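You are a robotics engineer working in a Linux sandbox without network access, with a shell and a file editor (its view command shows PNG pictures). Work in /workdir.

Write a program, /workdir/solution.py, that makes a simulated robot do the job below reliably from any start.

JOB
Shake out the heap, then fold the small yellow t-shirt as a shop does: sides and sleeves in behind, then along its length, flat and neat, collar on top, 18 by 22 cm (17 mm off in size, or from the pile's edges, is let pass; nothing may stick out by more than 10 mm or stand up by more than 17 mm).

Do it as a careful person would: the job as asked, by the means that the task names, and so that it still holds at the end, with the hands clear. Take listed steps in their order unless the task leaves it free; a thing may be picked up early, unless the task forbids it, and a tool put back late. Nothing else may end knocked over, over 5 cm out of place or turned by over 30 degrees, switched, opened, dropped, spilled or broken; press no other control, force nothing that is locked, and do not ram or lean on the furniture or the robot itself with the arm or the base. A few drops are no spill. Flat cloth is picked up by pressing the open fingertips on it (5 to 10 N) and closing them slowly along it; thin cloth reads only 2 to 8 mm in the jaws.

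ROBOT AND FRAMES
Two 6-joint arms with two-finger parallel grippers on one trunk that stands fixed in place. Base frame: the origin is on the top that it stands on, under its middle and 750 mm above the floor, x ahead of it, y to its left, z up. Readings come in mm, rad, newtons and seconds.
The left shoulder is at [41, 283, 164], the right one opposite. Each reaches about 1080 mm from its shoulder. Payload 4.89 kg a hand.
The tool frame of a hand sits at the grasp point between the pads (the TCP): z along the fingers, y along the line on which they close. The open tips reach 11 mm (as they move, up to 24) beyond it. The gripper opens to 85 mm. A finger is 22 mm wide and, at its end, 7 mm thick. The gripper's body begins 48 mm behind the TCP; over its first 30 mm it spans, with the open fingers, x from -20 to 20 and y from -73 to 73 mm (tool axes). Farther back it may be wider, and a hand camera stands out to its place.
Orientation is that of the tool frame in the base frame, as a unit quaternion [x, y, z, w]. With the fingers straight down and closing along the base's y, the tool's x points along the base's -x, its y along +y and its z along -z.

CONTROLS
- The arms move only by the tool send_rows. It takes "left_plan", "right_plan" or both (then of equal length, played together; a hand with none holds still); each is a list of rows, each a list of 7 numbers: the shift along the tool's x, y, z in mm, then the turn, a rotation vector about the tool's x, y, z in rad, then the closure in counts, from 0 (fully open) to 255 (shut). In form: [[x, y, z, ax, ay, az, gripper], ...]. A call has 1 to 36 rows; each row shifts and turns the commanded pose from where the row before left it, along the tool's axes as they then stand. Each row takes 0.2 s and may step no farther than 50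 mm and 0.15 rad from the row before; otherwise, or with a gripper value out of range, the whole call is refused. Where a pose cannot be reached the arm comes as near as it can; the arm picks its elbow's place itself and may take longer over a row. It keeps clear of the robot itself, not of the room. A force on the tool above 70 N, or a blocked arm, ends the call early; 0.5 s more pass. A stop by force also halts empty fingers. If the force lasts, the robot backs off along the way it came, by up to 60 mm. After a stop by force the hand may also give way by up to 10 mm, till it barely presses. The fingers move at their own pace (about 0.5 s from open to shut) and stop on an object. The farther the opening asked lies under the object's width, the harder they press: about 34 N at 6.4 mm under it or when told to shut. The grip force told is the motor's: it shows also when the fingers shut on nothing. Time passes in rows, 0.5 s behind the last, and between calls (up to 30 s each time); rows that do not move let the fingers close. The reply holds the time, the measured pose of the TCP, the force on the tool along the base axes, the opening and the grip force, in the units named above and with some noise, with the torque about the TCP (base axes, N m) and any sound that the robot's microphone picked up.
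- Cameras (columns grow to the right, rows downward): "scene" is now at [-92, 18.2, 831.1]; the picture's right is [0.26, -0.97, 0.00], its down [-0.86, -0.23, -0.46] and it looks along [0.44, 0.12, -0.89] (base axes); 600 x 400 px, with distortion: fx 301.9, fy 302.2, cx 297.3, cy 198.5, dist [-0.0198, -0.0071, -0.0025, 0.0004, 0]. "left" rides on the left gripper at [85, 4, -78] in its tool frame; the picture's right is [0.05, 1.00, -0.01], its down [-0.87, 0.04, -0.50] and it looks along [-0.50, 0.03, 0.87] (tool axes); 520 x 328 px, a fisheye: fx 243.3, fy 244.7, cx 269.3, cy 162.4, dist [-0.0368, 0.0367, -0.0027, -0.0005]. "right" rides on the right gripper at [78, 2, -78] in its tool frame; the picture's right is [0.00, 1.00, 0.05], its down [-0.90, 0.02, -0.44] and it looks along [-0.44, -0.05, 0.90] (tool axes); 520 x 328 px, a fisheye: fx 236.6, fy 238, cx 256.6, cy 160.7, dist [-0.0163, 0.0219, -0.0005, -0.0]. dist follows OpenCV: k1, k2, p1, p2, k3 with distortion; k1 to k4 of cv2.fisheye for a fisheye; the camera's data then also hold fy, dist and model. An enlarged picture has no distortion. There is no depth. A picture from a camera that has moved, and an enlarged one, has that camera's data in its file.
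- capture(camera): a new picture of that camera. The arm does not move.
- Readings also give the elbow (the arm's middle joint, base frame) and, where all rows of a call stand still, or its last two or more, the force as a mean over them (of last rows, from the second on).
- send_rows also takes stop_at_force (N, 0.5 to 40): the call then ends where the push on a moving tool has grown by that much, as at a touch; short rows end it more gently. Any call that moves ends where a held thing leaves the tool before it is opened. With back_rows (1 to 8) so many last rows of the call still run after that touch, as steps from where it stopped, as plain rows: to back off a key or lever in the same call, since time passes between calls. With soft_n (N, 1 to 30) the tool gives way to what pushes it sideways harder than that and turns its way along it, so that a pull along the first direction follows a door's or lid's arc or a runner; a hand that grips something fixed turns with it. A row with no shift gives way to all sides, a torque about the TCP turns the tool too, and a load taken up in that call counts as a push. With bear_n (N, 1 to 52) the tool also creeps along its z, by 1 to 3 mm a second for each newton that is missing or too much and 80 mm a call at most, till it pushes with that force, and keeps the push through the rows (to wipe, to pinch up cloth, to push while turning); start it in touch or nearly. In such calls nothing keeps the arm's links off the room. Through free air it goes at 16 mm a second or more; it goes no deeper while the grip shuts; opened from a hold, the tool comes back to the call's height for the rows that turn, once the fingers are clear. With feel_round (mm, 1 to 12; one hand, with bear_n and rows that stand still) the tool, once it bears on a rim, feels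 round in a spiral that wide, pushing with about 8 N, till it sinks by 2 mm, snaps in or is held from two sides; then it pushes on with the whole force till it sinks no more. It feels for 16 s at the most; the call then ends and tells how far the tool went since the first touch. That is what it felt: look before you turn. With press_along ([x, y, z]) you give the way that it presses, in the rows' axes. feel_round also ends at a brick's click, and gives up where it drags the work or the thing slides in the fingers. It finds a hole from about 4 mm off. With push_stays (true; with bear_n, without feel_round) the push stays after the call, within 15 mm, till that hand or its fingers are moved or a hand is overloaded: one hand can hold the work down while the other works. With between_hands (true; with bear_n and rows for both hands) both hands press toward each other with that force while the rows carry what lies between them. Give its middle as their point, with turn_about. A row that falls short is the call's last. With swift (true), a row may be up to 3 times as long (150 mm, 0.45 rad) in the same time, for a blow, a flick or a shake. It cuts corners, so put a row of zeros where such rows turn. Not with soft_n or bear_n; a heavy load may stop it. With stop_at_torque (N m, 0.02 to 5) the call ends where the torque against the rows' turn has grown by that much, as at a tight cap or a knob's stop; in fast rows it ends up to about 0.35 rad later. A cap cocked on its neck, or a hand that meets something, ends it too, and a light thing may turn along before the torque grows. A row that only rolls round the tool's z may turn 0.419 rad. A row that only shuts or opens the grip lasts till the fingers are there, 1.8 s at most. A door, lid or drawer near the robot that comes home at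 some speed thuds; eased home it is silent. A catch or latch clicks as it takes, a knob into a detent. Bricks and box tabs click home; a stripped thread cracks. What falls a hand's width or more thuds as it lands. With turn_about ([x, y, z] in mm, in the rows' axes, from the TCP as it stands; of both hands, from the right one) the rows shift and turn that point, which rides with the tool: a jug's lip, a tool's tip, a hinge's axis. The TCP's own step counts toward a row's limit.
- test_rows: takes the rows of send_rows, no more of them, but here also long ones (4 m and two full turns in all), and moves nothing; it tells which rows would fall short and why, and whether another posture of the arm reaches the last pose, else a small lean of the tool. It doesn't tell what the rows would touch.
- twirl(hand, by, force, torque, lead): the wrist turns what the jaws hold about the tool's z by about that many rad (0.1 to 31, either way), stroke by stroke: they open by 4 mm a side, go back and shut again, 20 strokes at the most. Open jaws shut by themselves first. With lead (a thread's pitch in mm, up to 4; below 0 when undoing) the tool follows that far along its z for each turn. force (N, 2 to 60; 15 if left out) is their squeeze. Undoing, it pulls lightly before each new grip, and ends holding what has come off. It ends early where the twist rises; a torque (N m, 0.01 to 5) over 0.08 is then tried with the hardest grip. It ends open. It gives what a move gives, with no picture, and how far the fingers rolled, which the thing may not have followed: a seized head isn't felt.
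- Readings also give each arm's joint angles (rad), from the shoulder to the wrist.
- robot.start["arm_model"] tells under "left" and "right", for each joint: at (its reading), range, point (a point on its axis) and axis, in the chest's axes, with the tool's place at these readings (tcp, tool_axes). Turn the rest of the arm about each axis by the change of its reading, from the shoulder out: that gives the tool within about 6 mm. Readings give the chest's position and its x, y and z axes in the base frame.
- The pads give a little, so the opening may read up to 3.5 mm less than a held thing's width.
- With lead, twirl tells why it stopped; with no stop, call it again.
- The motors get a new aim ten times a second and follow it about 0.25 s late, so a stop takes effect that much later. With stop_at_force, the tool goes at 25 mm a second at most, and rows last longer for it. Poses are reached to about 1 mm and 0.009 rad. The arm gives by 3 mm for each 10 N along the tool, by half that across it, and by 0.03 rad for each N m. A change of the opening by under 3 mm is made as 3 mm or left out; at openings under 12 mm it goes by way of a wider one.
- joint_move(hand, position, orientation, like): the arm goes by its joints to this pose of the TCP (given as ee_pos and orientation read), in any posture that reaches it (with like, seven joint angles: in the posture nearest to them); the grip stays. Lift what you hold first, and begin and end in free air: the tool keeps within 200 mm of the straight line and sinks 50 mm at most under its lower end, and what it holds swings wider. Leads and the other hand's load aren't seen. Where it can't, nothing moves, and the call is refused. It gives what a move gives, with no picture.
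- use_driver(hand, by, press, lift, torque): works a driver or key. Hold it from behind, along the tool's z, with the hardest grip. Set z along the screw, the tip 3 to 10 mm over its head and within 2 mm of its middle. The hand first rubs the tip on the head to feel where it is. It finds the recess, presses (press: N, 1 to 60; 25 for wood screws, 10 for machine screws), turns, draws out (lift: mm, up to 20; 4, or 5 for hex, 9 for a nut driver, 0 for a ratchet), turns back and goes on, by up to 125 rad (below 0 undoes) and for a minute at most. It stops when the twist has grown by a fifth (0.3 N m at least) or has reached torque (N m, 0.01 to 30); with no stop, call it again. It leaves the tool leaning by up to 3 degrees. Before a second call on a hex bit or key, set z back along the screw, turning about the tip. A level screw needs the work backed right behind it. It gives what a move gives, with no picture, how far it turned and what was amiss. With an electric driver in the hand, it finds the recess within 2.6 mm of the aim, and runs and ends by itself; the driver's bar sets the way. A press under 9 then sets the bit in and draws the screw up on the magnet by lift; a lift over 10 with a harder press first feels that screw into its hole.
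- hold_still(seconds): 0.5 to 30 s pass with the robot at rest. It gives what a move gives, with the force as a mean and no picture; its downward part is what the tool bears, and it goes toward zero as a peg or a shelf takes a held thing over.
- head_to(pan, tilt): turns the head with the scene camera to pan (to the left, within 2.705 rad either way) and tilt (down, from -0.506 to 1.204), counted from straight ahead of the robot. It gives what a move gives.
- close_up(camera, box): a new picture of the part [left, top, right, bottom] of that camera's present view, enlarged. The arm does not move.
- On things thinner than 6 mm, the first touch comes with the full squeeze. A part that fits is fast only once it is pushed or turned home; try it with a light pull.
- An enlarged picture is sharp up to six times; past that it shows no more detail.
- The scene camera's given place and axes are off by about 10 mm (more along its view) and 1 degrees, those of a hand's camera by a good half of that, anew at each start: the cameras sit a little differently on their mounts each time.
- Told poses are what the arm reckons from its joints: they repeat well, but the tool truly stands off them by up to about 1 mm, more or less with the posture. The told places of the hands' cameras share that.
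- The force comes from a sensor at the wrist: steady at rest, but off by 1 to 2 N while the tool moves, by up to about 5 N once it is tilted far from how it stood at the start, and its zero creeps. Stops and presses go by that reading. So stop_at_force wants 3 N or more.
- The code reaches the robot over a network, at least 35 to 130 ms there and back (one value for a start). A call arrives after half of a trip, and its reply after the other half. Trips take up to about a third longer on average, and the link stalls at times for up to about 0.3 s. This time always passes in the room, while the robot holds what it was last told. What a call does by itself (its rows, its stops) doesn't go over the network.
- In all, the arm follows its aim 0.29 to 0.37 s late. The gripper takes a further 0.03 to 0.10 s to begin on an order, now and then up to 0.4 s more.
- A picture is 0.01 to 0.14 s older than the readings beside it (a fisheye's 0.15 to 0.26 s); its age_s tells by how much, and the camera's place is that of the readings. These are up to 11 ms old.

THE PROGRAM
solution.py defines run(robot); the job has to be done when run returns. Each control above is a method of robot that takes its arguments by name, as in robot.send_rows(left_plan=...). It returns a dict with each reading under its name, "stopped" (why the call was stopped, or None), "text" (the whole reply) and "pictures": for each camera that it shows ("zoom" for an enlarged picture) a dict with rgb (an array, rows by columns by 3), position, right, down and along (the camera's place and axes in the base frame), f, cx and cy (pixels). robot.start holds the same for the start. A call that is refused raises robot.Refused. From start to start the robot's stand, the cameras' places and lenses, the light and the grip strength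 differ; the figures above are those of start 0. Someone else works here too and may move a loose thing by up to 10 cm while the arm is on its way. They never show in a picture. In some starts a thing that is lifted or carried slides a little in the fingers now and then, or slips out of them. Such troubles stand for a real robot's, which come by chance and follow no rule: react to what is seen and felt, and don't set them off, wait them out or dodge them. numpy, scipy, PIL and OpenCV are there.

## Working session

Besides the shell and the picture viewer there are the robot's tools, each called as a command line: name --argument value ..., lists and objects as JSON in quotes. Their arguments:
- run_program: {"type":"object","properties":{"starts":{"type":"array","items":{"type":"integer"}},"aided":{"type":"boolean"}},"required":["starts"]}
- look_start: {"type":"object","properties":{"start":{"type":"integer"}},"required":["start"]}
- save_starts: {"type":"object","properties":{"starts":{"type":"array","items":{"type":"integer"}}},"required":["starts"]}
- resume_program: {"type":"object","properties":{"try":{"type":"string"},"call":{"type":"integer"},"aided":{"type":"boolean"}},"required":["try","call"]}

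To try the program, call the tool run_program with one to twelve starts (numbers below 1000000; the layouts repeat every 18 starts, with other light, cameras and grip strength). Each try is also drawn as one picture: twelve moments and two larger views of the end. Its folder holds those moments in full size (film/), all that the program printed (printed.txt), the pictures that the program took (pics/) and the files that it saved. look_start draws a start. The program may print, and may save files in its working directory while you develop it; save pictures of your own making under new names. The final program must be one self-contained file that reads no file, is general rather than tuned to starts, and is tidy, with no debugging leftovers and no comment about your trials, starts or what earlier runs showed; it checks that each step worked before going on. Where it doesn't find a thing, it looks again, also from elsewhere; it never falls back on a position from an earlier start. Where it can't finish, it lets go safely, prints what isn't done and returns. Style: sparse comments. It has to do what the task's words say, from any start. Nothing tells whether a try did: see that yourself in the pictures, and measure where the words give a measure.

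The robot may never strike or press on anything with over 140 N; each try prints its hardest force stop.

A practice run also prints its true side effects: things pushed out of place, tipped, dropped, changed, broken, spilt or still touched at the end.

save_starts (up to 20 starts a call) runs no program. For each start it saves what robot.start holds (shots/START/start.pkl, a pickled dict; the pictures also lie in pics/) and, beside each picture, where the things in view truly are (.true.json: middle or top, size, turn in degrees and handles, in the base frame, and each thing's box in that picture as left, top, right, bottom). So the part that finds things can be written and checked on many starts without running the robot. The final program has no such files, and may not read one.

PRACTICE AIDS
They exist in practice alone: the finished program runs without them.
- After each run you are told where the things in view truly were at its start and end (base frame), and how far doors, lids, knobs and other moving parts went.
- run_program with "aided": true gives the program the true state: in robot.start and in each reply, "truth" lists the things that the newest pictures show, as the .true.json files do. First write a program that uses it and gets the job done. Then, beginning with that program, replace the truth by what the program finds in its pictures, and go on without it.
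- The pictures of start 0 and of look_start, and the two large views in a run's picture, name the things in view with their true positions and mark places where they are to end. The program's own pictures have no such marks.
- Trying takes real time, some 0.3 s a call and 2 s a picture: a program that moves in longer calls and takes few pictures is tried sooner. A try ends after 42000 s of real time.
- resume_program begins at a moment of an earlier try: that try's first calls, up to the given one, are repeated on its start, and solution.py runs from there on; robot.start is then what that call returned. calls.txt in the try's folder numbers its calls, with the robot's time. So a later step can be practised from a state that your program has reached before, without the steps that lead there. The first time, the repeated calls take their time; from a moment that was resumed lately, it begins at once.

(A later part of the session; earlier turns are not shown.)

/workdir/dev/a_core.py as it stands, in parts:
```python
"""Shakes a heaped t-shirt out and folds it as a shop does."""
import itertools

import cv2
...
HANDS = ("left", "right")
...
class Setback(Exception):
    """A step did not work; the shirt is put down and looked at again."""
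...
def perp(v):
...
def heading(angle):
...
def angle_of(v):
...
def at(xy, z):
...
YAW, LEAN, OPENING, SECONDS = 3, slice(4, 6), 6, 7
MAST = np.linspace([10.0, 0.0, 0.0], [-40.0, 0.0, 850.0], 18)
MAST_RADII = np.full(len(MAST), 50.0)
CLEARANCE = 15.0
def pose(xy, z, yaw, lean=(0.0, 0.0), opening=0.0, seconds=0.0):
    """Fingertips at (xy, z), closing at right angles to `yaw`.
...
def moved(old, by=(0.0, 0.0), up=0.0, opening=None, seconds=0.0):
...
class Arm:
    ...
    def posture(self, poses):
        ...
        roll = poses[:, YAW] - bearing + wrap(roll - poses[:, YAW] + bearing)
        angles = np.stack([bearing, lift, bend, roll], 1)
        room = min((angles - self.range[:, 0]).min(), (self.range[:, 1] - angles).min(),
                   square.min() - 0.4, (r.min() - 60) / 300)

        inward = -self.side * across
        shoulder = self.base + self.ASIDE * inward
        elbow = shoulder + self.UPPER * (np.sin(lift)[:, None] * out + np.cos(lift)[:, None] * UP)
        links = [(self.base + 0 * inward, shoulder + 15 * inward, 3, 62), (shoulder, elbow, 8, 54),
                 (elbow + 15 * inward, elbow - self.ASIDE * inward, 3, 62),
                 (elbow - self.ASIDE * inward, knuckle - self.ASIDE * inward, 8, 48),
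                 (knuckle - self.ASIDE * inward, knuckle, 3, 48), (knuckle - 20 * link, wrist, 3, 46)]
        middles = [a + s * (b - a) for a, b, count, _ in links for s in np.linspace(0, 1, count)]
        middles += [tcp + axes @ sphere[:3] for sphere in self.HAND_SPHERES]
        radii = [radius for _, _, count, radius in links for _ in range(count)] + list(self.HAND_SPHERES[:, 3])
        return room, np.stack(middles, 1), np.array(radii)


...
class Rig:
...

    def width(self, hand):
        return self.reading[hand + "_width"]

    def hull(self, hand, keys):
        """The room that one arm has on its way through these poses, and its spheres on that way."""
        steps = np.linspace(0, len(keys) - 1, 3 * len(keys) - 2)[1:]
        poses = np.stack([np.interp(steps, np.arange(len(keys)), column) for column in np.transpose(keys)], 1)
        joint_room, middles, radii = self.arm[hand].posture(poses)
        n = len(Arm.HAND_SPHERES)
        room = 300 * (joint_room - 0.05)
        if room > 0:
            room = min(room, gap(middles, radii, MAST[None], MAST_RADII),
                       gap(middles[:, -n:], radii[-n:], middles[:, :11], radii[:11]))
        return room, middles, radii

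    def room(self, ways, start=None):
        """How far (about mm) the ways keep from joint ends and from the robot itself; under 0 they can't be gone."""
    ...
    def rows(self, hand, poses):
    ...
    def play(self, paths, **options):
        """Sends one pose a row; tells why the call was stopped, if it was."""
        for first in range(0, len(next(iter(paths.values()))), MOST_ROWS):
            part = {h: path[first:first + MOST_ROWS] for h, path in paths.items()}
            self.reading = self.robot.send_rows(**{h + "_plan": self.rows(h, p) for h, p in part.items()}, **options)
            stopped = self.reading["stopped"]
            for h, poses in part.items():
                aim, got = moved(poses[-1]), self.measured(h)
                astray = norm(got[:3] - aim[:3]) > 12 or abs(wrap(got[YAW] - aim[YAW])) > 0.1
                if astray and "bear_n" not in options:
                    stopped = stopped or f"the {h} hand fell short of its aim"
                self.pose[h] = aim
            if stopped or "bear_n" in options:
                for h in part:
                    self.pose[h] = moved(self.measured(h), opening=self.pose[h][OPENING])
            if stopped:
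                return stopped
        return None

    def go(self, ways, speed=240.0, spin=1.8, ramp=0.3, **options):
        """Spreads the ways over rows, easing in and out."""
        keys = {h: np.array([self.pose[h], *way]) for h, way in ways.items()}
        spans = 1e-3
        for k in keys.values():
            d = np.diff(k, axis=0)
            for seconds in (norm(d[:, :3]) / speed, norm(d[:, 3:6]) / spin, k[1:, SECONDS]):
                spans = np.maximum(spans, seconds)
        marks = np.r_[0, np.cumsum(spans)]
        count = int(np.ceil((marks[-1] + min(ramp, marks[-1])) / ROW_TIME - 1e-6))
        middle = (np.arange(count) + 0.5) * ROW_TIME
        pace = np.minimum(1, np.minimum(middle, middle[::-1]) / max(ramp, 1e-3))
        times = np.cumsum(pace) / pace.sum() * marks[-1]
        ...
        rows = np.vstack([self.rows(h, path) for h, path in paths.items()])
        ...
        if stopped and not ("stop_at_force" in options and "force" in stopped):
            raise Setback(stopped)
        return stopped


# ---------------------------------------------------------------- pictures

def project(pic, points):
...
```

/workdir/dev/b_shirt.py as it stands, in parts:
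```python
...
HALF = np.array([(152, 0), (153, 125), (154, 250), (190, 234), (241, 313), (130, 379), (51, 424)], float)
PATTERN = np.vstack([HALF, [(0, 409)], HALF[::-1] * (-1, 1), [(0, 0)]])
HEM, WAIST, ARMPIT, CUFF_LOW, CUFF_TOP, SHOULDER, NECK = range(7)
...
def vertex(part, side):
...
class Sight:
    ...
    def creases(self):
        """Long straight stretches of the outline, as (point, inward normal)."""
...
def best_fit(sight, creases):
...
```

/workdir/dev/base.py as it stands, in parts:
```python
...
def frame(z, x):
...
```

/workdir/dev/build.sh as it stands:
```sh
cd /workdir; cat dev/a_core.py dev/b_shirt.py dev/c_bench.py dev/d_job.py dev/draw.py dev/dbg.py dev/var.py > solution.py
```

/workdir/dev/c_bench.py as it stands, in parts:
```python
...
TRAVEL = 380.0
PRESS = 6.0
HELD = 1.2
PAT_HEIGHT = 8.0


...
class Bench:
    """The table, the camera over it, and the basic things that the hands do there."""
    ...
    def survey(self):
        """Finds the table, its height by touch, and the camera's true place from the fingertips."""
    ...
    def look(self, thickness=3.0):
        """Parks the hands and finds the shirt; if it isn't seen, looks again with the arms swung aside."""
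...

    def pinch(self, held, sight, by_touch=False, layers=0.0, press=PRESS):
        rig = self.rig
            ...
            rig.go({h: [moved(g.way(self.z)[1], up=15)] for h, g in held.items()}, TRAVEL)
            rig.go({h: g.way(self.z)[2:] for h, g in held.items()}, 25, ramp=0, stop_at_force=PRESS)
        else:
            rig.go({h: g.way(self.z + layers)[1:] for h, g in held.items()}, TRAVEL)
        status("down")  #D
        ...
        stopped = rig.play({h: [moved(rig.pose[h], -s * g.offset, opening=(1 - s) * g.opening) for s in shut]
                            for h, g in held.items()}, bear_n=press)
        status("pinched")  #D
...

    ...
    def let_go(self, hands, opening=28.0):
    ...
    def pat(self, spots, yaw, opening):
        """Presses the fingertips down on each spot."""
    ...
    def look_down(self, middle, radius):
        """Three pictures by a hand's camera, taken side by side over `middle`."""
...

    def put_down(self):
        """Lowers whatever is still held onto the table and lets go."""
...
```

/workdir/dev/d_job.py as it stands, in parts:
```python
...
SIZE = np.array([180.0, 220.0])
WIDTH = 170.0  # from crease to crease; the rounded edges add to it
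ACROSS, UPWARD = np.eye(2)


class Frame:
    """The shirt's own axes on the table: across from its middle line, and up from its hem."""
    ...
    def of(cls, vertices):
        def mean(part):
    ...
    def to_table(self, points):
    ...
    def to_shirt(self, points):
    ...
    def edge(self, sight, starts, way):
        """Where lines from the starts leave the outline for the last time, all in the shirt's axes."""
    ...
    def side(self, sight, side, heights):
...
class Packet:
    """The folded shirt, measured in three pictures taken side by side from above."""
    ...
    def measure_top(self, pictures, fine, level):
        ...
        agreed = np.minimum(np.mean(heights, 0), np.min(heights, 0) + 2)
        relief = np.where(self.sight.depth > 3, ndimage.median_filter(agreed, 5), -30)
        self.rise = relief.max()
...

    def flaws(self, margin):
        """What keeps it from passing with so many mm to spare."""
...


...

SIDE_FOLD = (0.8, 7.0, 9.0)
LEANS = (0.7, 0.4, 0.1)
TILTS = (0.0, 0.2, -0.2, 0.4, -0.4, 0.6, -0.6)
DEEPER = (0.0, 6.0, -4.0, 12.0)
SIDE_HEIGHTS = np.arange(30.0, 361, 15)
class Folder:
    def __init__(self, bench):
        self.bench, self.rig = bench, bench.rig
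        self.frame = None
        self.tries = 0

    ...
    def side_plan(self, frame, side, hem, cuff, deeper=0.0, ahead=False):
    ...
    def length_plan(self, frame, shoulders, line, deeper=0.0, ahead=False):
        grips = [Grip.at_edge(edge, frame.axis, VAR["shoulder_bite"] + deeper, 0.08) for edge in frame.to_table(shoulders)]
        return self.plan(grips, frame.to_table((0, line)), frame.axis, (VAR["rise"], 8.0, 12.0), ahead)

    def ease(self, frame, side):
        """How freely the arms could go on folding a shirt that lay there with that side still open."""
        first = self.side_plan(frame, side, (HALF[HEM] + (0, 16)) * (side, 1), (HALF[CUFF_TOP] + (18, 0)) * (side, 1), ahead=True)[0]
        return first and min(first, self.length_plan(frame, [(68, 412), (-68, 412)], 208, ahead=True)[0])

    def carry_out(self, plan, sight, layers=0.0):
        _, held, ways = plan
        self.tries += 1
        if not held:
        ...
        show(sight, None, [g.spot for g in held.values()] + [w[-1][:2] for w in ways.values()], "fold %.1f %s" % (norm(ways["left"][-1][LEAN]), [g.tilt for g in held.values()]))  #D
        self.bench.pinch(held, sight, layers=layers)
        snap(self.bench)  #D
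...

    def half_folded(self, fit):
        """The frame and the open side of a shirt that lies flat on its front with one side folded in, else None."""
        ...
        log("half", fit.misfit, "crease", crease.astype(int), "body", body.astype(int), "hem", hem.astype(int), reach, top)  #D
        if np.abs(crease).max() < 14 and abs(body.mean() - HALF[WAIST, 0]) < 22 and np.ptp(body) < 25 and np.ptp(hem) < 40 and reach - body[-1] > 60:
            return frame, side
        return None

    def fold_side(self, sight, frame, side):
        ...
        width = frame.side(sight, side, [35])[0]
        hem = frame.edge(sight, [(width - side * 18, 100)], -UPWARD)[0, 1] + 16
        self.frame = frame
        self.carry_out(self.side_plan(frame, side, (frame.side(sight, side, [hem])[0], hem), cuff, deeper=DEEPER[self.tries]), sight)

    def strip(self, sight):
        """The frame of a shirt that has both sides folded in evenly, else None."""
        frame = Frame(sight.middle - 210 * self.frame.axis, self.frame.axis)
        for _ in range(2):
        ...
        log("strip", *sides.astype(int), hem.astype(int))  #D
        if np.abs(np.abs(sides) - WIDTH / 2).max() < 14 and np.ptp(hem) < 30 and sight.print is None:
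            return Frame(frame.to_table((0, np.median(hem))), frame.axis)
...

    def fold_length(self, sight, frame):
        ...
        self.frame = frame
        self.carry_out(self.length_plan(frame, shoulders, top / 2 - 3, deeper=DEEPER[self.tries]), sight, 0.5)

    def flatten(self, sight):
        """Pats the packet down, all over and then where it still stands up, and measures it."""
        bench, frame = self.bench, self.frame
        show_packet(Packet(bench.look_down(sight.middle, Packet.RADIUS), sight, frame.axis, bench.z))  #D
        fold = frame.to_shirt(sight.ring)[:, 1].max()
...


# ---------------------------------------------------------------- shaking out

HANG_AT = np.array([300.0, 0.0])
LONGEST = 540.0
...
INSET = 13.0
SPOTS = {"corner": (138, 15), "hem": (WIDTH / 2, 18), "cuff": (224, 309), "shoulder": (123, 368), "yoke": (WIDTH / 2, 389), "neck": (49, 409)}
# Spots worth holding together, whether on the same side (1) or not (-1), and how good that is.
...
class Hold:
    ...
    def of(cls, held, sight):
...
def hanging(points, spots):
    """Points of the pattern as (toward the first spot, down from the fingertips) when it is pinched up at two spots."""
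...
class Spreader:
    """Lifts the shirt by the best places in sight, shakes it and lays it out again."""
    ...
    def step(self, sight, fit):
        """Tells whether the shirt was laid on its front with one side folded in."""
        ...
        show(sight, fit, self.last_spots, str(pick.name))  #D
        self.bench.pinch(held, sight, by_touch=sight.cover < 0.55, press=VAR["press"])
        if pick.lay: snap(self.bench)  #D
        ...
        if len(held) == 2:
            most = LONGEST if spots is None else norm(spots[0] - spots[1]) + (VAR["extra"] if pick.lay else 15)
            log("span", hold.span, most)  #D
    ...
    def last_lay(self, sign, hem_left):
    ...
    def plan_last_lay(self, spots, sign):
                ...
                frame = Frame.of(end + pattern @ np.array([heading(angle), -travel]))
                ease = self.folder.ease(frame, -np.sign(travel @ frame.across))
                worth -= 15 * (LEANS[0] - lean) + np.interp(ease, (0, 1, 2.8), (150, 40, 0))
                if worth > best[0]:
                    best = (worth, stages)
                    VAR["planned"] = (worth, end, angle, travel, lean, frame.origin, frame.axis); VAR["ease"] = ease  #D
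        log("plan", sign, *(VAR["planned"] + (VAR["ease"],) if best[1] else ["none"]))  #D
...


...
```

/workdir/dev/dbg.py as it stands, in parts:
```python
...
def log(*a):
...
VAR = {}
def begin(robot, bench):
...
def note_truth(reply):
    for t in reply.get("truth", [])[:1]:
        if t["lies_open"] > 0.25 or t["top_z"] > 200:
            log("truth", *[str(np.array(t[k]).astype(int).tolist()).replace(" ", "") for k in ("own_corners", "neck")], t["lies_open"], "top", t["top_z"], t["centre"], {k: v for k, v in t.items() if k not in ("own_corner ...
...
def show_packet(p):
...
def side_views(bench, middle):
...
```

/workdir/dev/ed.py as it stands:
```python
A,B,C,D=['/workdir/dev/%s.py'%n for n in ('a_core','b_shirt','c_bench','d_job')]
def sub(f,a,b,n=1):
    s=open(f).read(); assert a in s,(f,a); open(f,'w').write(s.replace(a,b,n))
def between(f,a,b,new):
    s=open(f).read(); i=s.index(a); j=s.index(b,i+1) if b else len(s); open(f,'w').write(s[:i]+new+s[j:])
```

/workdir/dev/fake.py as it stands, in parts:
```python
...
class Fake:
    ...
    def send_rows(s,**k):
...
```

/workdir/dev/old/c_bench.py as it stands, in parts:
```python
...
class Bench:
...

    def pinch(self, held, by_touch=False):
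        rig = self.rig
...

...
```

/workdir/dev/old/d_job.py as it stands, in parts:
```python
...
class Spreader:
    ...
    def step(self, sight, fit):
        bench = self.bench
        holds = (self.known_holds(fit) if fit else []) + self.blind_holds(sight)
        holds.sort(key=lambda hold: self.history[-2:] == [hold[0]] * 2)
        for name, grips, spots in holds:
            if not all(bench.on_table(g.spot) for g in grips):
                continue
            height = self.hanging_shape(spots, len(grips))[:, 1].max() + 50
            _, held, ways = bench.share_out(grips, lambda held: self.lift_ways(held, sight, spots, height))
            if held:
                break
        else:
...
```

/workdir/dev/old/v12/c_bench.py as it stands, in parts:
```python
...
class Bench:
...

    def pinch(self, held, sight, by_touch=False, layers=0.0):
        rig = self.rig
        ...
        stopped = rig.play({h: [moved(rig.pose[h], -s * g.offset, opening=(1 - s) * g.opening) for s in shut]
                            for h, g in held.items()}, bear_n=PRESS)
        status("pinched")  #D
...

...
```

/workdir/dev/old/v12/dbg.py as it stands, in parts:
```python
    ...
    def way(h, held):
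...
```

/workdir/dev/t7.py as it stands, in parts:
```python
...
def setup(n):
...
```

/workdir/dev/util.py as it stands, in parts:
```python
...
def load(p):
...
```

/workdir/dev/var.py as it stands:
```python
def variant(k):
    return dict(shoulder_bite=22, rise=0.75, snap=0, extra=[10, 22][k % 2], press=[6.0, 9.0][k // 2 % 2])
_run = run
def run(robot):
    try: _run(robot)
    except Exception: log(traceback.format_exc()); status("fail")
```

```bash
cd /workdir; mkdir -p dev/old/v13; cp dev/[abcd]_*.py dev/old/v13/; python - <<'EOF'
exec(open('dev/ed.py').read())
sub(A,'import itertools\n','import contextlib\nimport itertools\n')
sub(A,'MAST_RADII = np.full(len(MAST), 50.0)','MAST_RADII = np.full(len(MAST), 38.0)')
sub(A,'shoulder + 15 * inward, 3, 62), (shoulder, elbow, 8, 54),','shoulder + 15 * inward, 3, 74), (shoulder, elbow, 8, 64),')
sub(A,'elbow - self.ASIDE * inward, 3, 62),','elbow - self.ASIDE * inward, 3, 74),')
sub(A,'middles[:, :11], radii[:11]))','middles[:, :11], radii[:11] - 12))')
sub(A,'''            self.reading = self.robot.send_rows(**{h + "_plan": self.rows(h, p) for h, p in part.items()}, **options)
''','''            try:
                self.reading = self.robot.send_rows(**{h + "_plan": self.rows(h, p) for h, p in part.items()}, **options)
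            except self.robot.Refused as refusal:
                return f"the move was refused: {refusal}"
''')
sub(A,'f"the {h} hand fell short of its aim"','"a hand fell short of its aim"')
sub(A,'''    def width(self, hand):''','''    def clock(self):
        return self.reading["clock"] - self.robot.start["clock"]

    def width(self, hand):''')

sub(C,'PRESS = 6.0\n','TOUCH = 6.0\nPRESS = 7.5\n')
sub(C,'def pinch(self, held, sight, by_touch=False, layers=0.0, press=PRESS):','def pinch(self, held, sight, by_touch=False, layers=0.0):')
sub(C,'stop_at_force=PRESS)','stop_at_force=TOUCH)')
sub(C,'bear_n=press)','bear_n=PRESS)')
sub(C,'HELD = 1.2\n','HELD = 1.2\nWELL_HELD = 1.85\n')
sub(C,'''            raise Setback(stopped)
        self.check_hold(held)

    def check_hold(self, hands):
        for h in hands:
            if self.rig.width(h) < HELD:''','''            raise Setback(stopped)
        self.check_hold(held, WELL_HELD)

    def check_hold(self, hands, least=HELD):
        for h in hands:
            if self.rig.width(h) < least:''')
between(C,'    def put_down(self):',None,'''    def make_room(self):
        """Steps each hand the way that leaves the arms most room."""
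        rig = self.rig
        for h in HANDS:
            steps = [moved(rig.pose[h], 50 * heading(angle), up) for up in (35, 4) for angle in np.radians(range(0, 360, 45))]
            with contextlib.suppress(Setback):
                rig.go({h: [max(steps, key=lambda step: rig.room({h: [step]}, {h: step}))]})

    def put_down(self):
        """Lowers whatever is still held onto the table, lets go and parks."""
        rig = self.rig
        holding = [h for h in HANDS if rig.pose[h][OPENING] < 1 and rig.width(h) >= HELD and rig.pose[h][2] > self.z + 95]
        if holding:
            with contextlib.suppress(Setback):
                rig.go({h: [moved(rig.pose[h], up=self.z + 90 - rig.pose[h][2])] for h in holding})
        for _ in range(4):
            try:
                return self.let_go(HANDS, 50.0)
            except Setback:
                log("STUCK", rig.reading["text"].replace("\\n", "|"))  #D
                self.make_room()
''')

sub(D,'WIDTH = 170.0','WIDTH = 173.0')
sub(D,'"hem": (WIDTH / 2, 18)','"hem": (85, 18)')
sub(D,'"yoke": (WIDTH / 2, 389)','"yoke": (85, 389)')
sub(D,'VAR["shoulder_bite"] + deeper','28 + deeper')
sub(D,'(VAR["rise"], 8.0, 12.0)','LENGTH_FOLD')
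sub(D,'SIDE_FOLD = (0.8, 7.0, 9.0)\n','# The arc\'s height as a share of its radius, the cloth that the bend takes up, and the height to let go at.\nSIDE_FOLD = (0.8, 7.0, 9.0)\nLENGTH_FOLD = (0.75, 8.0, 12.0)\n')
sub(D,'DEEPER = (0.0, 6.0, -4.0, 12.0)','DEEPER = (0.0, 5.0, -3.0, 9.0)')
sub(D,', press=VAR["press"])',')')
sub(D,'(VAR["extra"] if pick.lay else 15)','14')
sub(D,'self.sight.depth > 3, ndimage','self.sight.depth > 7, ndimage')
sub(D,'top / 2 - 3, deeper','top / 2, deeper')
sub(D,'''        if np.abs(crease).max() < 14 and abs(body.mean() - HALF[WAIST, 0]) < 22 and np.ptp(body) < 25 and np.ptp(hem) < 40 and reach - body[-1] > 60:
            return frame, side
        return None
''','''        collar = frame.to_shirt(fit.flat[[vertex(NECK, 1), vertex(NECK, -1)]])[:, 0].mean()
        errors = [np.abs(crease).max() / 11, abs(body.mean() - HALF[WAIST, 0] - 3) / 17, np.ptp(body) / 20, np.ptp(hem) / 24, abs(collar) / 14]
        log("errors", np.array(errors) * 10)  #D
        return (frame, side) if max(errors) < slack and reach - body[-1] > 60 else None
''')
sub(D,'def half_folded(self, fit):','def half_folded(self, fit, slack):')
between(D,'        hem = frame.edge(sight, [(width - side * 18, 100)]','    def strip(','''        corner, landing = frame.edge(sight, [(width - side * 18, 100), (side * 20, 100)], -UPWARD)[:, 1]
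        hem = (frame.side(sight, side, [corner + 16])[0], corner + 16)
        _, held, ways = self.side_plan(frame, side, hem, cuff, DEEPER[self.tries])
        if held:
            h = min(held, key=lambda h: held[h].spot @ frame.axis)
            flush = np.clip(landing - corner + 2, 0, 12) * frame.axis
            ways[h] = [moved(p, flush * (i + 1) / len(ways[h]), seconds=p[SECONDS]) for i, p in enumerate(ways[h])]
        self.carry_out(held, ways, sight, frame)

''')
sub(D,'''    def carry_out(self, plan, sight, layers=0.0):
        _, held, ways = plan
''','''    def carry_out(self, held, ways, sight, frame):
        self.axis = frame.axis
''')
sub(D,'self.bench.pinch(held, sight, layers=layers)','self.bench.pinch(held, sight)')
sub(C,', by_touch=False, layers=0.0):',', by_touch=False):')
sub(C,'g.way(self.z + layers)[1:]','g.way(self.z)[1:]')
sub(D,'        self.frame = None\n        self.tries','        self.axis = None\n        self.tries')
sub(D,'Frame(sight.middle - 210 * self.frame.axis, self.frame.axis)','Frame(sight.middle - 210 * self.axis, self.axis)')
sub(D,'def strip(self, sight):','def strip(self, sight, slack):')
sub(D,'.max() < 14 and np.ptp(hem) < 30 and sight.print is None','.max() < 11 * slack and np.ptp(hem) < 24 * slack and sight.print is None')
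sub(D,'''        self.frame = frame
        self.carry_out(self.length_plan(frame, shoulders, top / 2, deeper=DEEPER[self.tries]), sight, 0.5)
''','''        _, held, ways = self.length_plan(frame, shoulders, top / 2, DEEPER[self.tries])
        self.carry_out(held, ways, sight, frame)

    def pat_over(self, frame, rows, aside):
        spots = frame.to_table([(x * (-1) ** i, y) for i, y in enumerate(rows) for x in (-aside, aside)])
        self.bench.pat(spots, angle_of(frame.axis), 37)
''')
between(D,'        bench, frame = self.bench, self.frame\n','\n\n# ---------------------------------------------------------------- shaking','''        bench = self.bench
        self.pat_over(Frame(sight.middle, self.axis), np.linspace(-66, 90, 5), 44)
        for left in (2, 1, 0):
            sight = bench.look(THICKNESS[-1])
            packet = Packet(bench.look_down(sight.middle, Packet.RADIUS), sight, self.axis, bench.z)
            show_packet(packet)  #D
            if packet.rise < 10 or not left:
                return packet
            bench.pat(packet.peaks[:8], angle_of(self.axis), 8)
''')
sub(D,'ACROSS, UPWARD = np.eye(2)\n','THICKNESS = (3.0, 4.0, 5.0, 12.0)  # of the outline, after each fold\nACROSS, UPWARD = np.eye(2)\n')
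between(D,'def run(robot):',None,'''# ---------------------------------------------------------------- the job

MOST_ROUNDS = 70
MOST_SECONDS = 1500.0
UNDONE = ("the shirt is not laid out", "one side is not folded in", "the shirt is not folded along its length",
          "the folded shirt is not patted flat and checked")


def run(robot):
    bench = Bench(robot)
    begin(robot, bench)  #D
    folder, spreader = Folder(bench), None
    folds, trouble = 0, None
    for _ in range(MOST_ROUNDS):
        spent = bench.rig.clock() / MOST_SECONDS
        if spent > 1 and folds == 0:
            break
        slack = np.interp(spent, (0.3, 0.8), (1.0, 1.5))
        try:
            if spreader is None:
                bench.survey()
                spreader = Spreader(bench, folder)
            sight = bench.look(THICKNESS[folds])
            fit = best_fit(sight, [None] + sight.creases()) if sight.cover > 0.48 else None
            log("look", folds, sight.cover, fit and fit.misfit)  #D
            if folder.tries >= len(DEEPER):
                folds = 0
            if folds == 3:
                folder.tries += 1
                packet = folder.flatten(sight)
                log("FLAWS", packet.flaws(2), packet.flaws(0))  #D
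                if VAR["side"]: side_views(bench, packet.sight.middle)  #D
                if VAR["redo"]: VAR["redo"] = folds = 0; continue  #D
                if not packet.flaws(margin=2 if spent < 0.45 else 0) or spent > 0.8:
                    print("Not done:" if packet.flaws() else "Done:", ", ".join(packet.flaws() + [str(packet)]))
                    return
                folds = 0
            elif folds == 2 and (frame := folder.strip(sight, slack)):
                if VAR["pat"] and folder.tries == 0:  #D
                    folder.pat_over(frame, np.linspace(25, 360, 8), 50); sight = bench.look(5); frame = folder.strip(sight, 2)  #D
                folder.fold_length(sight, frame)
                folds = 3
            elif folds == 1 and (found := folder.half_folded(fit, slack)):
                folder.fold_side(sight, *found)
                folds = 2
            else:
                spreader.twisted |= folds == 1
                folds = folder.tries = 0
                folds = int(spreader.step(sight, fit))
        except (Setback, robot.Refused) as setback:
            trouble = setback
            log("SETBACK", trouble, [l for l in bench.rig.reading["text"].split("\\n") if "reach" in l or "stop" in l])  #D
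            bench.put_down()
    print("Not done:", UNDONE[folds], f"(last trouble: {trouble})" if trouble else "")
''')
sub(D,'    def flaws(self, margin):','''    def __str__(self):
        return (f"the folded shirt measures {self.size[0]:.0f} by {self.size[1]:.0f} mm; "
                f"cloth sticks out by {self.jut:.0f} mm and stands up by {self.rise:.0f} mm at most")

    def flaws(self, margin=0.0):''')
sub('dev/dbg.py','t["lies_open"] > 0.25 or t["top_z"] > 200','True')
sub('dev/dbg.py','''    for t in reply.get("truth", [])[:1]:''','''    for t in [t for t in reply.get("truth", []) if "lies_open" in t][:1]:''')
sub('dev/var.py','dict(shoulder_bite=22, rise=0.75, snap=0, extra=[10, 22][k % 2], press=[6.0, 9.0][k // 2 % 2])','dict(snap=0, side=1, pat=k % 2, redo=k % 3 == 0)')
EOF
sh dev/build.sh; cat dev/fake.py; python dev/fake.py 0 2>&1 | tail -5; tail -5 /tmp/f/log.txt | cut -c1-300; python - <<'EOF'
import pickle
for n in range(36):
    try: k=int(round(pickle.load(open(f'/workdir/shots/{n}/start.pkl','rb'))['pictures']['scene']['f']*10)); print(n,'pat',k%2,'redo',k%3==0,end='; ')
    except Exception: pass
EOF
```

```text
"""Kinematic stand-in: replays pictures, checks row limits and catches plain bugs."""
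import sys,pickle,time,os; sys.path.insert(0,'/workdir/dev')
from util import *
from scipy.spatial.transform import Rotation as Rot
from kin import Arm as KArm
class Fake:
    class Refused(Exception): pass
    def __init__(s,n,shots):
        s.start=pickle.load(open(f'/workdir/shots/{n}/start.pkl','rb')); s.r=dict(s.start); s.shots=shots; s.i=0; s.held=False
        s.k={h:KArm(s.start['arm_model'][h],np.array([0,0,164.])) for h in('left','right')}; s.q={h:s.k[h].at for h in s.k}
    def head_to(s,**k): return s.r
    def hold_still(s,**k): return s.r
    def test_rows(s,**k): return {'text':'every row is in reach'}
    def capture(s,camera): return {'pictures':{camera:s.shots[min(s.i,len(s.shots)-1)]}}
    def close_up(s,camera,box): return {'pictures':{'zoom':s.shots[min(s.i,len(s.shots)-1)]}}
    def send_rows(s,**k):
        r=s.r=dict(s.r); r['stopped']=None
        for h in s.k:
            if h+'_plan' not in k: continue
            p=np.array(r[h+'_ee_pos']); R=Rot.from_quat(r[h+'_orientation']); rows=np.array(k[h+'_plan']); m=3 if k.get('swift') else 1
            assert len(rows)<=36 and np.linalg.norm(rows[:,:3],axis=1).max()<=50*m and np.linalg.norm(rows[:,3:6],axis=1).max()<=.15*m,rows
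            for row in rows:
                p=p+R.apply(row[:3]); R=R*Rot.from_rotvec(row[3:6])
                q=s.k[h].ik(p,R.as_matrix(),s.q[h])
                if q is None: print('IK FAIL',h,p)
                else: s.q[h]=q
                if 'stop_at_force' in k and p[2]<21: r['stopped']='force'; break
            r[h+'_ee_pos']=np.round(p,1).tolist(); r[h+'_orientation']=R.as_quat().tolist(); r[h+'_width']=max(4,round(85-rows[-1,6]/3))
            r[h+'_joint angles']=np.insert(s.q[h],2,0).tolist()
            if 'bear_n' in k: s.held=True
        if s.held and min(r['left_width'],r['right_width'])>20: s.held=False; s.i+=1
        r['clock']+=len(rows)*.2+.7
        return r
if __name__=='__main__':
    os.makedirs('/tmp/f',exist_ok=True); os.chdir('/tmp/f'); os.system('rm -f /tmp/f/*')
    G={}; exec(open('/workdir/solution.py').read(),G)
    n=int(sys.argv[1]); sh=[load(pics(f'006_start{n}','scene')[1]),load(pics(f'006_start{n}')[5]),load(pics(f'006_start{n}')[-1])]
    base=sh[0]; sh=sh[:1]
    def shot(P,mark=None):
        f=dict(base); f['rgb']=f['rgb'].copy()
        put=lambda P,c:cv2.fillPoly(f['rgb'],[np.round(16*G['project'](f,np.c_[G['turned'](P-[0,215],0.3)+[380,-20],0*P[:,0]])).astype(np.int32)],c,shift=4)
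        f['rgb'][cv2.dilate((G['yellowness'](f['rgb'])>0.22).astype(np.uint8),np.ones((5,5)))>0]=f['rgb'][240,300]
        put(P,(230,200,60))
        if mark is not None: put(np.array([(-25,-25),(25,-25),(0,30)])+mark,(60,80,150))
        sh.append(f)
    P=G['PATTERN']; shot(P); shot(P,(0,250)); shot(np.maximum(P,(-86,0))); shot(np.clip(P,(-86,0),(86,500))); shot(np.clip(P,(-88,0),(88,216)),(0,170))
    G['Spreader'].front_in_sight=lambda s:False
    G['run'](Fake(n,sh)); print(open('log.txt').read())
  File "<string>", line 932, in pat
IndexError: list index out of range

[188.3|  13] fail l [410.0, 190.0, 364.0] F[0.4, 0.0, 0.3] w36 r [410.1, -189.9, 364.0] F[0.1, 0.0, -0.2] w36 

  File "<string>", line 1236, in flatten
  File "<string>", line 932, in pat
IndexError: list index out of range

[188.3|  13] fail l [410.0, 190.0, 364.0] F[0.4, 0.0, 0.3] w36 r [410.1, -189.9, 364.0] F[0.1, 0.0, -0.2] w36 
0 pat 1 redo False; 1 pat 1 redo False; 2 pat 0 redo False; 3 pat 1 redo True; 4 pat 0 redo False; 5 pat 0 redo False; 6 pat 1 redo True; 7 pat 0 redo False; 8 pat 1 redo False; 9 pat 1 redo False; 10 pat 0 redo False; 11 pat 1 redo True; 12 pat 0 redo False; 13 pat 1 redo False; 14 pat 1 redo False; 15 pat 1 redo False; 16 pat 1 redo False; 17 pat 1 redo False; 18 pat 1 redo True; 19 pat 0 redo True; 20 pat 0 redo False; 21 pat 0 redo False; 22 pat 0 redo False; 23 pat 1 redo True; 24 pat 0 redo False; 25 pat 1 redo True; 26 pat 1 redo True; 27 pat 1 redo True; 28 pat 1 redo False; 29 pat 0 redo False; 30 pat 0 redo False; 31 pat 1 redo False; 32 pat 0 redo True; 33 pat 1 redo True; 34 pat 0 redo False; 35 pat 0 redo False; 
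```

```bash
cd /workdir; (timeout 560 python dev/t12.py 0 5 7 12 14 > /tmp/a.txt 2>&1 &  timeout 560 python dev/t12.py 1 2 3 4 8 9 17 > /tmp/b.txt 2>&1; wait); cat /tmp/a.txt /tmp/b.txt
```

```text
0 p148 hem-1 p148 s2.9 p149 L2.1 p19 | p149 hem-1 p148 s2.9 p149 L2.3 p6 | p24 hem-1 p148 s2.9 p149 L2.1 p19 | p13 hem-1 p148 s2.9 p149 L2.2 p5
5 p148 hem-1 p149 s2.8 p138 L2.0 p18 | p149 hem-1 p149 s2.8 p142 L2.1 p19 | p16 hem-1 p149 s2.9 p149 L2.1 p19 | p6 hem-1 p149 s2.8 p142 L2.1 p19
7 p149 hem-1 p148 s2.8 p138 L2.1 p33 | p148 hem-1 p148 s2.8 p142 L2.1 p19 | p13 hem-1 p148 s2.8 p138 L2.1 p38 | p16 hem-1 p148 s2.8 p142 L2.1 p19
12 p121 hem-1 p132 s2.8 p135 L2.4 p63 | p130 hem-1 p124 s2.6 p106 L2.4 p24 | p15 hem-1 p132 s2.8 p137 L2.4 p54 | p9 hem-1 p124 s2.6 p109 L2.4 p21
14 p104 hem-1 p104 s2.8 p113 L2.5 p29 | p79 hem-1 p95 s2.9 p70 L2.2 p16 | p19 hem-1 p104 s2.9 p113 L2.5 p29 | p27 hem-1 p95 s2.9 p86 L2.4 p19
1 p124 hem-1 p128 s2.8 p118 L1.9 p64 | p128 hem-1 p127 s2.8 p112 L2.4 p17 | p15 hem-1 p128 s2.6 p81 L2.0 p29 | p24 hem-1 p127 s2.9 p114 L2.8 p22
2 p148 hem-1 p29 s2.9 p74 L2.9 p29 | p148 hem-1 p95 s2.9 p82 L2.5 p20 | p9 hem-1 p29 s2.9 p90 L2.7 p16 | p13 hem-1 p95 s2.9 p85 L2.4 p19
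3 p148 hem-1 p149 s2.9 p149 L2.1 p19 | p149 hem-1 p148 s2.9 p149 L2.4 p9 | p13 hem-1 p149 s2.9 p149 L2.1 p19 | p24 hem-1 p148 s2.9 p148 L1.9 p7
4 p149 hem-1 p148 s2.6 p84 L2.3 p11 | p149 hem-1 p121 s2.6 p112 L2.5 p29 | p24 hem-1 p148 s2.6 p83 L1.9 p21 | p8 hem-1 p122 s2.7 p109 L2.5 p29
8 p149 hem-1 p149 s2.6 p85 L2.2 p40 | p149 hem-1 p103 s2.8 p111 L2.5 p29 | p13 hem-1 p149 s2.6 p85 L2.5 p17 | p9 hem-1 p104 s2.9 p112 L2.5 p29
9 p148 hem-1 p148 s2.7 p136 L2.2 p36 | p148 hem-1 p149 s2.9 p148 L2.2 p39 | p14 hem-1 p148 s2.9 p149 L2.2 p39 | p10 hem-1 p149 s2.9 p149 L2.2 p51
17 p121 hem-1 p135 s2.1 p127 L1.9 p64 | p131 hem-1 p110 s2.6 p101 L2.5 p23 | p7 hem-1 p134 s0.0 p-99 L1.9 p53 | p7 hem-1 p110 s2.5 p102 L2.5 p26
```

```bash
cd /workdir; cat > dev/t14.py <<'EOF'
exec(open('/workdir/dev/t7.py').read().split("if __name__")[0])
rng=np.random.default_rng(0)
for n in map(int,sys.argv[1:]):
    b,f,s,pic=setup(n); b.rig.pose=dict(b.rest)
    for sign in (-1,1):
      for hl in (True,False):
        t0=time.time(); w,lay=s.last_lay(sign,hl); t0=time.time()-t0
        if not lay: continue
        spots=np.array([SPOTS["hem"], SPOTS["yoke"]], float)[::1 if hl else -1]; o=[];o2=[]
        for k in range(10):
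            end,_,angle,_=lay[-1]; end=end+rng.normal(0,9,2); angle+=rng.normal(0,.03); travel=sign*perp(heading(angle))
            fr=Frame.of(end+hanging(PATTERN,spots)@np.array([heading(angle),-travel])); side=-np.sign(travel@fr.across)
            o.append(f.side_plan(fr, side, (HALF[HEM] + (5, 16)) * (side, 1), (HALF[CUFF_TOP]+(8,0)) * (side, 1))[0]); o2.append(f.length_plan(fr, [(68, 422), (-68, 422)], 216)[0])
        print(n,sign,hl,'w%.0f t%.0f'%(w,t0),lay[-1][0].round(),np.round(np.degrees(lay[-1][2])),np.round(np.sort(o)[:4],1),np.round(np.sort(o2)[:4],1),fr.to_table([HALF[HEM]*(side,1),HALF[CUFF_TOP]*(side,1)]).round().tolist(),flush=True)
EOF
(timeout 560 python dev/t14.py 17 0 5 7 12 14 > /tmp/a.txt 2>&1 &  timeout 560 python dev/t14.py 1 2 3 4 8 9 > /tmp/b.txt 2>&1; wait); cat /tmp/a.txt /tmp/b.txt
```

```text
17 -1 True w-31 t4 [460. 127.] 66.0 [0. 0. 0. 0.] [1.9 1.9 1.9 1.9] [[327.0, 400.0], [120.0, 149.0]]
17 -1 False w-3 t1 [423.  64.] 42.0 [2.4 2.5 2.5 2.5] [2.4 2.4 2.4 2.4] [[128.0, 91.0], [306.0, 363.0]]
0 -1 True w18 t2 [454.  -2.] 90.0 [2.8 2.8 2.8 2.8] [2.  2.1 2.1 2.1] [[230.0, 183.0], [157.0, -134.0]]
0 -1 False w20 t3 [490.  49.] 98.0 [2.9 2.9 2.9 2.9] [1.7 2.  2.1 2.1] [[310.0, -183.0], [168.0, 110.0]]
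0 1 True w-7 t7 [206. -48.] 122.0 [2.2 2.2 2.2 2.2] [0.7 0.8 0.9 1. ] [[279.0, 239.0], [527.0, 29.0]]
0 1 False w10 t6 [251. -69.] 114.0 [2.2 2.2 2.2 2.2] [1.8 1.8 2.1 2.2] [[548.0, -183.0], [504.0, 139.0]]
5 -1 True w-13 t1 [422.  -2.] 90.0 [2.7 2.8 2.8 2.8] [1.8 1.8 1.8 1.8] [[177.0, 187.0], [101.0, -129.0]]
5 -1 False w-13 t1 [431.  20.] 82.0 [2.7 2.7 2.8 2.8] [1.8 2.1 2.1 2.1] [[166.0, -169.0], [132.0, 154.0]]
7 -1 True w3 t1 [442.  -1.] 82.0 [1.8 2.1 2.5 2.6] [1.8 2.  2.1 2.1] [[252.0, 223.0], [112.0, -71.0]]
7 -1 False w-1 t1 [447.  20.] 82.0 [2.8 2.8 2.8 2.8] [2.1 2.1 2.1 2.1] [[203.0, -168.0], [151.0, 153.0]]
12 -1 True w-13 t3 [453.   1.] 50.0 [2.1 2.6 2.7 2.7] [2.3 2.4 2.4 2.4] [[411.0, 302.0], [140.0, 122.0]]
12 -1 False w18 t1 [453.  55.] 50.0 [2.5 2.5 2.6 2.6] [2.3 2.3 2.4 2.4] [[152.0, 43.0], [276.0, 343.0]]
12 1 True w-18 t5 [291. 265.] 50.0 [1.6 1.9 1.9 1.9] [2. 2. 2. 2.] [[589.0, 270.0], [459.0, -28.0]]
12 1 False w-28 t5 [270. 224.] 58.0 [1.9 1.9 1.9 1.9] [0. 0. 0. 0.] [[359.0, -59.0], [601.0, 158.0]]
14 -1 True w22 t3 [463. -13.] 42.0 [2.4 2.5 2.6 2.8] [2.4 2.4 2.5 2.5] [[464.0, 295.0], [172.0, 152.0]]
14 -1 False w20 t3 [455. -32.] 42.0 [2.8 2.9 2.9 2.9] [2.2 2.4 2.4 2.5] [[150.0, -40.0], [319.0, 238.0]]
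14 1 True w6 t6 [352. 183.] 26.0 [2.1 2.3 2.4 2.4] [2.4 2.4 2.4 2.5] [[635.0, 71.0], [388.0, -141.0]]
14 1 False w8 t5 [367.  57.] 170.0 [2.8 2.8 2.8 2.8] [1.7 1.8 1.8 2.1] [[619.0, 221.0], [334.0, 378.0]]
1 -1 True w10 t3 [469.  33.] 50.0 [1.7 2.2 2.4 2.4] [1.9 1.9 2.  2. ] [[417.0, 329.0], [149.0, 145.0]]
1 -1 False w21 t1 [485.  39.] 50.0 [2.6 2.7 2.7 2.8] [2.4 2.6 2.6 2.6] [[188.0, 23.0], [327.0, 318.0]]
1 1 True w0 t6 [305. 224.] 42.0 [2. 2. 2. 2.] [1.9 1.9 2.  2. ] [[620.0, 201.0], [461.0, -83.0]]
1 1 False w1 t5 [291. 239.] 50.0 [2.  2.1 2.1 2.1] [0. 0. 0. 0.] [[349.0, -52.0], [612.0, 140.0]]
2 -1 True w25 t2 [428. -70.] 26.0 [2.8 2.9 2.9 2.9] [2.5 2.6 2.6 2.7] [[502.0, 216.0], [184.0, 149.0]]
2 -1 False w20 t3 [455. -32.] 42.0 [2.7 2.9 2.9 2.9] [2.1 2.4 2.4 2.4] [[162.0, -16.0], [337.0, 258.0]]
2 1 True w14 t4 [320. 117.] 34.0 [2.5 2.5 2.5 2.5] [2.2 2.3 2.3 2.3] [[606.0, 52.0], [407.0, -205.0]]
2 1 False w11 t4 [305. -48.] 138.0 [2.4 2.5 2.6 2.7] [1.3 2.  2.1 2.1] [[599.0, -55.0], [436.0, 226.0]]
3 -1 True w18 t2 [458. -33.] 82.0 [2.9 2.9 2.9 2.9] [2.  2.1 2.1 2.1] [[268.0, 191.0], [128.0, -103.0]]
3 -1 False w23 t2 [474.  65.] 98.0 [2.8 2.8 2.9 2.9] [1.6 1.6 1.6 1.7] [[288.0, -184.0], [149.0, 111.0]]
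3 1 True w2 t5 [225.  25.] 74.0 [2.3 2.3 2.4 2.5] [0.  0.  0.3 0.7] [[495.0, 157.0], [491.0, -168.0]]
3 1 False w11 t5 [251. -85.] 114.0 [2.2 2.2 2.2 2.2] [1.8 1.9 2.1 2.2] [[544.0, -164.0], [488.0, 157.0]]
4 -1 True w22 t2 [503. -55.] 106.0 [2.6 2.6 2.6 2.6] [1.5 1.6 1.6 1.9] [[224.0, 67.0], [228.0, -258.0]]
4 -1 False w22 t2 [463.  -3.] 138.0 [2.3 2.4 2.5 2.5] [2.4 2.5 2.5 2.5] [[469.0, -297.0], [177.0, -152.0]]
4 1 True w6 t5 [268. -81.] 106.0 [2.2 2.2 2.4 2.4] [2.1 2.1 2.1 2.1] [[429.0, 182.0], [601.0, -95.0]]
4 1 False w11 t5 [ 321. -160.] 138.0 [2.  2.4 2.5 2.5] [2.  2.3 2.4 2.5] [[620.0, -160.0], [444.0, 114.0]]
8 -1 True w22 t2 [503. -55.] 106.0 [2.6 2.6 2.6 2.6] [1.5 1.6 1.7 1.8] [[238.0, 91.0], [231.0, -234.0]]
8 -1 False w22 t2 [463.  13.] 138.0 [2.8 2.8 2.8 2.8] [2.4 2.5 2.5 2.5] [[451.0, -300.0], [167.0, -142.0]]
8 1 True w8 t4 [236. -65.] 114.0 [2.2 2.2 2.3 2.3] [1.9 1.9 1.9 1.9] [[368.0, 221.0], [573.0, -32.0]]
8 1 False w14 t4 [ 320. -117.] 146.0 [2.5 2.5 2.5 2.5] [2.3 2.3 2.3 2.3] [[601.0, -58.0], [391.0, 191.0]]
9 -1 True w20 t2 [460. -33.] 74.0 [2.7 2.7 2.7 2.8] [2.  2.  2.1 2.2] [[279.0, 219.0], [112.0, -61.0]]
9 -1 False w20 t2 [476.  17.] 106.0 [2.7 2.8 2.9 2.9] [2.2 2.2 2.2 2.2] [[314.0, -250.0], [137.0, 24.0]]
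9 1 True w11 t4 [294.  32.] 58.0 [2.5 2.5 2.6 2.6] [2.  2.  2.1 2.2] [[595.0, 95.0], [510.0, -220.0]]
9 1 False w10 t4 [257. -73.] 106.0 [2.1 2.3 2.4 2.5] [1.8 1.8 2.1 2.1] [[540.0, -194.0], [531.0, 131.0]]
```

```bash
cd /workdir; python - <<'EOF'
exec(open('dev/ed.py').read())
sub(D,'''                ease = self.folder.ease(frame, -np.sign(travel @ frame.across))
                worth -= 15 * (LEANS[0] - lean) + np.interp(ease, (0, 1, 2.8), (150, 40, 0))
                if worth > best[0]:
                    best = (worth, stages)
''','''                worth, ease = worth - 15 * (LEANS[0] - lean), np.inf
                for error in itertools.product((11, -11), repeat=2):
                    ease = min(ease, self.folder.ease(Frame(frame.to_table(error), frame.axis), -np.sign(travel @ frame.across)))
                    cost = np.interp(ease, (0, 1, 2.8), (150, 40, 0))
                    if worth - cost <= best[0]:
                        break
                else:
                    best = (worth - cost, stages)
''')
sub(D,'(HALF[CUFF_TOP] + (18, 0))','(HALF[CUFF_TOP] + (10, 0))')
sub(D,'(HALF[HEM] + (0, 16)) * (side, 1)','(HALF[HEM] + (4, 16)) * (side, 1)')
sub(D,'[(68, 412), (-68, 412)], 208','[(68, 422), (-68, 422)], 216')
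EOF
sh dev/build.sh; (timeout 570 python dev/t14.py 17 0 5 7 12 14 > /tmp/a.txt 2>&1 &  timeout 570 python dev/t14.py 1 2 3 4 8 9 > /tmp/b.txt 2>&1; wait); cat /tmp/a.txt /tmp/b.txt | cut -d'[' -f1-4
```

```text
17 -1 True w-31 t4 [474.  48.] 58.0 [1.8 2.6 2.7 2.7] [1.9 1.9 1.9 1.9] 
17 -1 False w-5 t1 [423.  64.] 42.0 [2.4 2.5 2.5 2.5] [2.4 2.4 2.4 2.4] 
0 -1 True w18 t3 [454.  -2.] 90.0 [2.8 2.8 2.8 2.8] [2.  2.1 2.1 2.1] 
0 -1 False w18 t3 [460.  33.] 106.0 [2.1 2.3 2.4 2.6] [2.1 2.1 2.2 2.2] 
0 1 True w-27 t7 [ 238. -112.] 122.0 [1.9 1.9 1.9 1.9] [1.2 1.4 1.5 1.5] 
0 1 False w5 t6 [251. -69.] 114.0 [2.2 2.2 2.2 2.2] [1.8 1.8 2.1 2.2] 
5 -1 True w-16 t1 [422.  46.] 90.0 [2.2 2.4 2.6 2.6] [1.7 1.7 1.7 1.7] 
5 -1 False w-13 t2 [431.  20.] 82.0 [2.7 2.7 2.8 2.8] [1.8 2.1 2.1 2.1] 
7 -1 True w2 t2 [442.  -1.] 82.0 [1.8 2.1 2.5 2.6] [1.8 2.  2.1 2.1] 
7 -1 False w-1 t1 [447.  20.] 82.0 [2.8 2.8 2.8 2.8] [2.1 2.1 2.1 2.1] 
12 -1 True w-15 t3 [490.  48.] 58.0 [2.1 2.8 2.8 2.9] [1.9 1.9 1.9 1.9] 
12 -1 False w17 t1 [453.  55.] 50.0 [2.5 2.5 2.6 2.6] [2.3 2.3 2.4 2.4] 
12 1 True w-18 t5 [291. 265.] 50.0 [1.6 1.9 1.9 1.9] [2. 2. 2. 2.] 
14 -1 True w22 t3 [463. -13.] 42.0 [2.2 2.8 2.8 2.8] [2.4 2.5 2.5 2.5] 
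14 -1 False w17 t3 [439.  48.] 42.0 [2.4 2.5 2.5 2.6] [2.4 2.4 2.4 2.4] 
14 1 True w3 t6 [352. 183.] 26.0 [2.2 2.2 2.3 2.4] [2.4 2.5 2.5 2.5] 
14 1 False w4 t7 [329. 221.] 42.0 [2.4 2.4 2.4 2.5] [2.3 2.3 2.3 2.3] 
1 -1 True w8 t4 [506.  64.] 58.0 [2.6 2.7 2.8 2.8] [1.9 1.9 1.9 1.9] 
1 -1 False w17 t2 [455.  48.] 42.0 [2.7 2.7 2.7 2.7] [2.4 2.4 2.4 2.4] 
1 1 True w0 t6 [305. 224.] 42.0 [2. 2. 2. 2.] [1.9 1.9 2.  2. ] 
1 1 False w-2 t6 [268. 145.] 66.0 [1.9 1.9 2.  2. ] [1.9 2.3 2.3 2.3] 
2 -1 True w22 t3 [463. -13.] 42.0 [2.5 2.6 2.7 2.7] [2.5 2.5 2.5 2.5] 
2 -1 False w18 t4 [477. -37.] 66.0 [2.8 2.8 2.8 2.8] [2.2 2.2 2.2 2.2] 
2 1 True w14 t5 [320. 117.] 34.0 [2.5 2.5 2.5 2.5] [2.2 2.3 2.3 2.3] 
2 1 False w5 t7 [268.  81.] 74.0 [2.2 2.2 2.4 2.4] [2.  2.1 2.1 2.1] 
3 -1 True w17 t3 [487. -23.] 106.0 [2.7 2.7 2.7 2.8] [2.2 2.2 2.2 2.2] 
3 -1 False w18 t4 [460.  33.] 106.0 [2.2 2.4 2.7 2.8] [2.1 2.2 2.2 2.2] 
3 1 True w-32 t7 [204. -33.] 114.0 [2.3 2.3 2.3 2.3] [1.  1.3 1.3 1.3] 
3 1 False w3 t6 [251. -85.] 114.0 [2.2 2.2 2.2 2.2] [1.8 1.9 2.1 2.2] 
4 -1 True w18 t3 [471.   9.] 106.0 [2.8 2.8 2.8 2.8] [2.2 2.2 2.2 2.2] 
4 -1 False w19 t4 [476.  49.] 114.0 [2.9 2.9 2.9 2.9] [2.  2.2 2.2 2.2] 
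4 1 True w5 t5 [268. -81.] 106.0 [2.2 2.2 2.4 2.4] [2.1 2.1 2.1 2.1] 
4 1 False w11 t7 [ 321. -160.] 138.0 [2.  2.4 2.5 2.5] [2.  2.3 2.4 2.5] 
8 -1 True w18 t3 [471.   9.] 106.0 [2.8 2.8 2.8 2.8] [2.2 2.2 2.2 2.2] 
8 -1 False w22 t3 [463.  13.] 138.0 [2.8 2.8 2.8 2.8] [2.4 2.5 2.5 2.5] 
8 1 True w6 t5 [268. -81.] 114.0 [2.3 2.3 2.3 2.4] [2.1 2.2 2.2 2.2] 
8 1 False w14 t6 [ 320. -117.] 146.0 [2.5 2.5 2.5 2.5] [2.3 2.3 2.3 2.3] 
9 -1 True w19 t3 [476. -49.] 66.0 [2.7 2.9 2.9 2.9] [2.2 2.2 2.2 2.2] 
9 -1 False w20 t3 [476.  17.] 106.0 [2.7 2.8 2.9 2.9] [2.2 2.2 2.2 2.2] 
9 1 True w11 t5 [294.  32.] 58.0 [2.5 2.5 2.6 2.6] [2.  2.  2.1 2.2] 
9 1 False w8 t5 [267. -53.] 114.0 [2.2 2.5 2.5 2.5] [1.8 2.2 2.2 2.2] 
```

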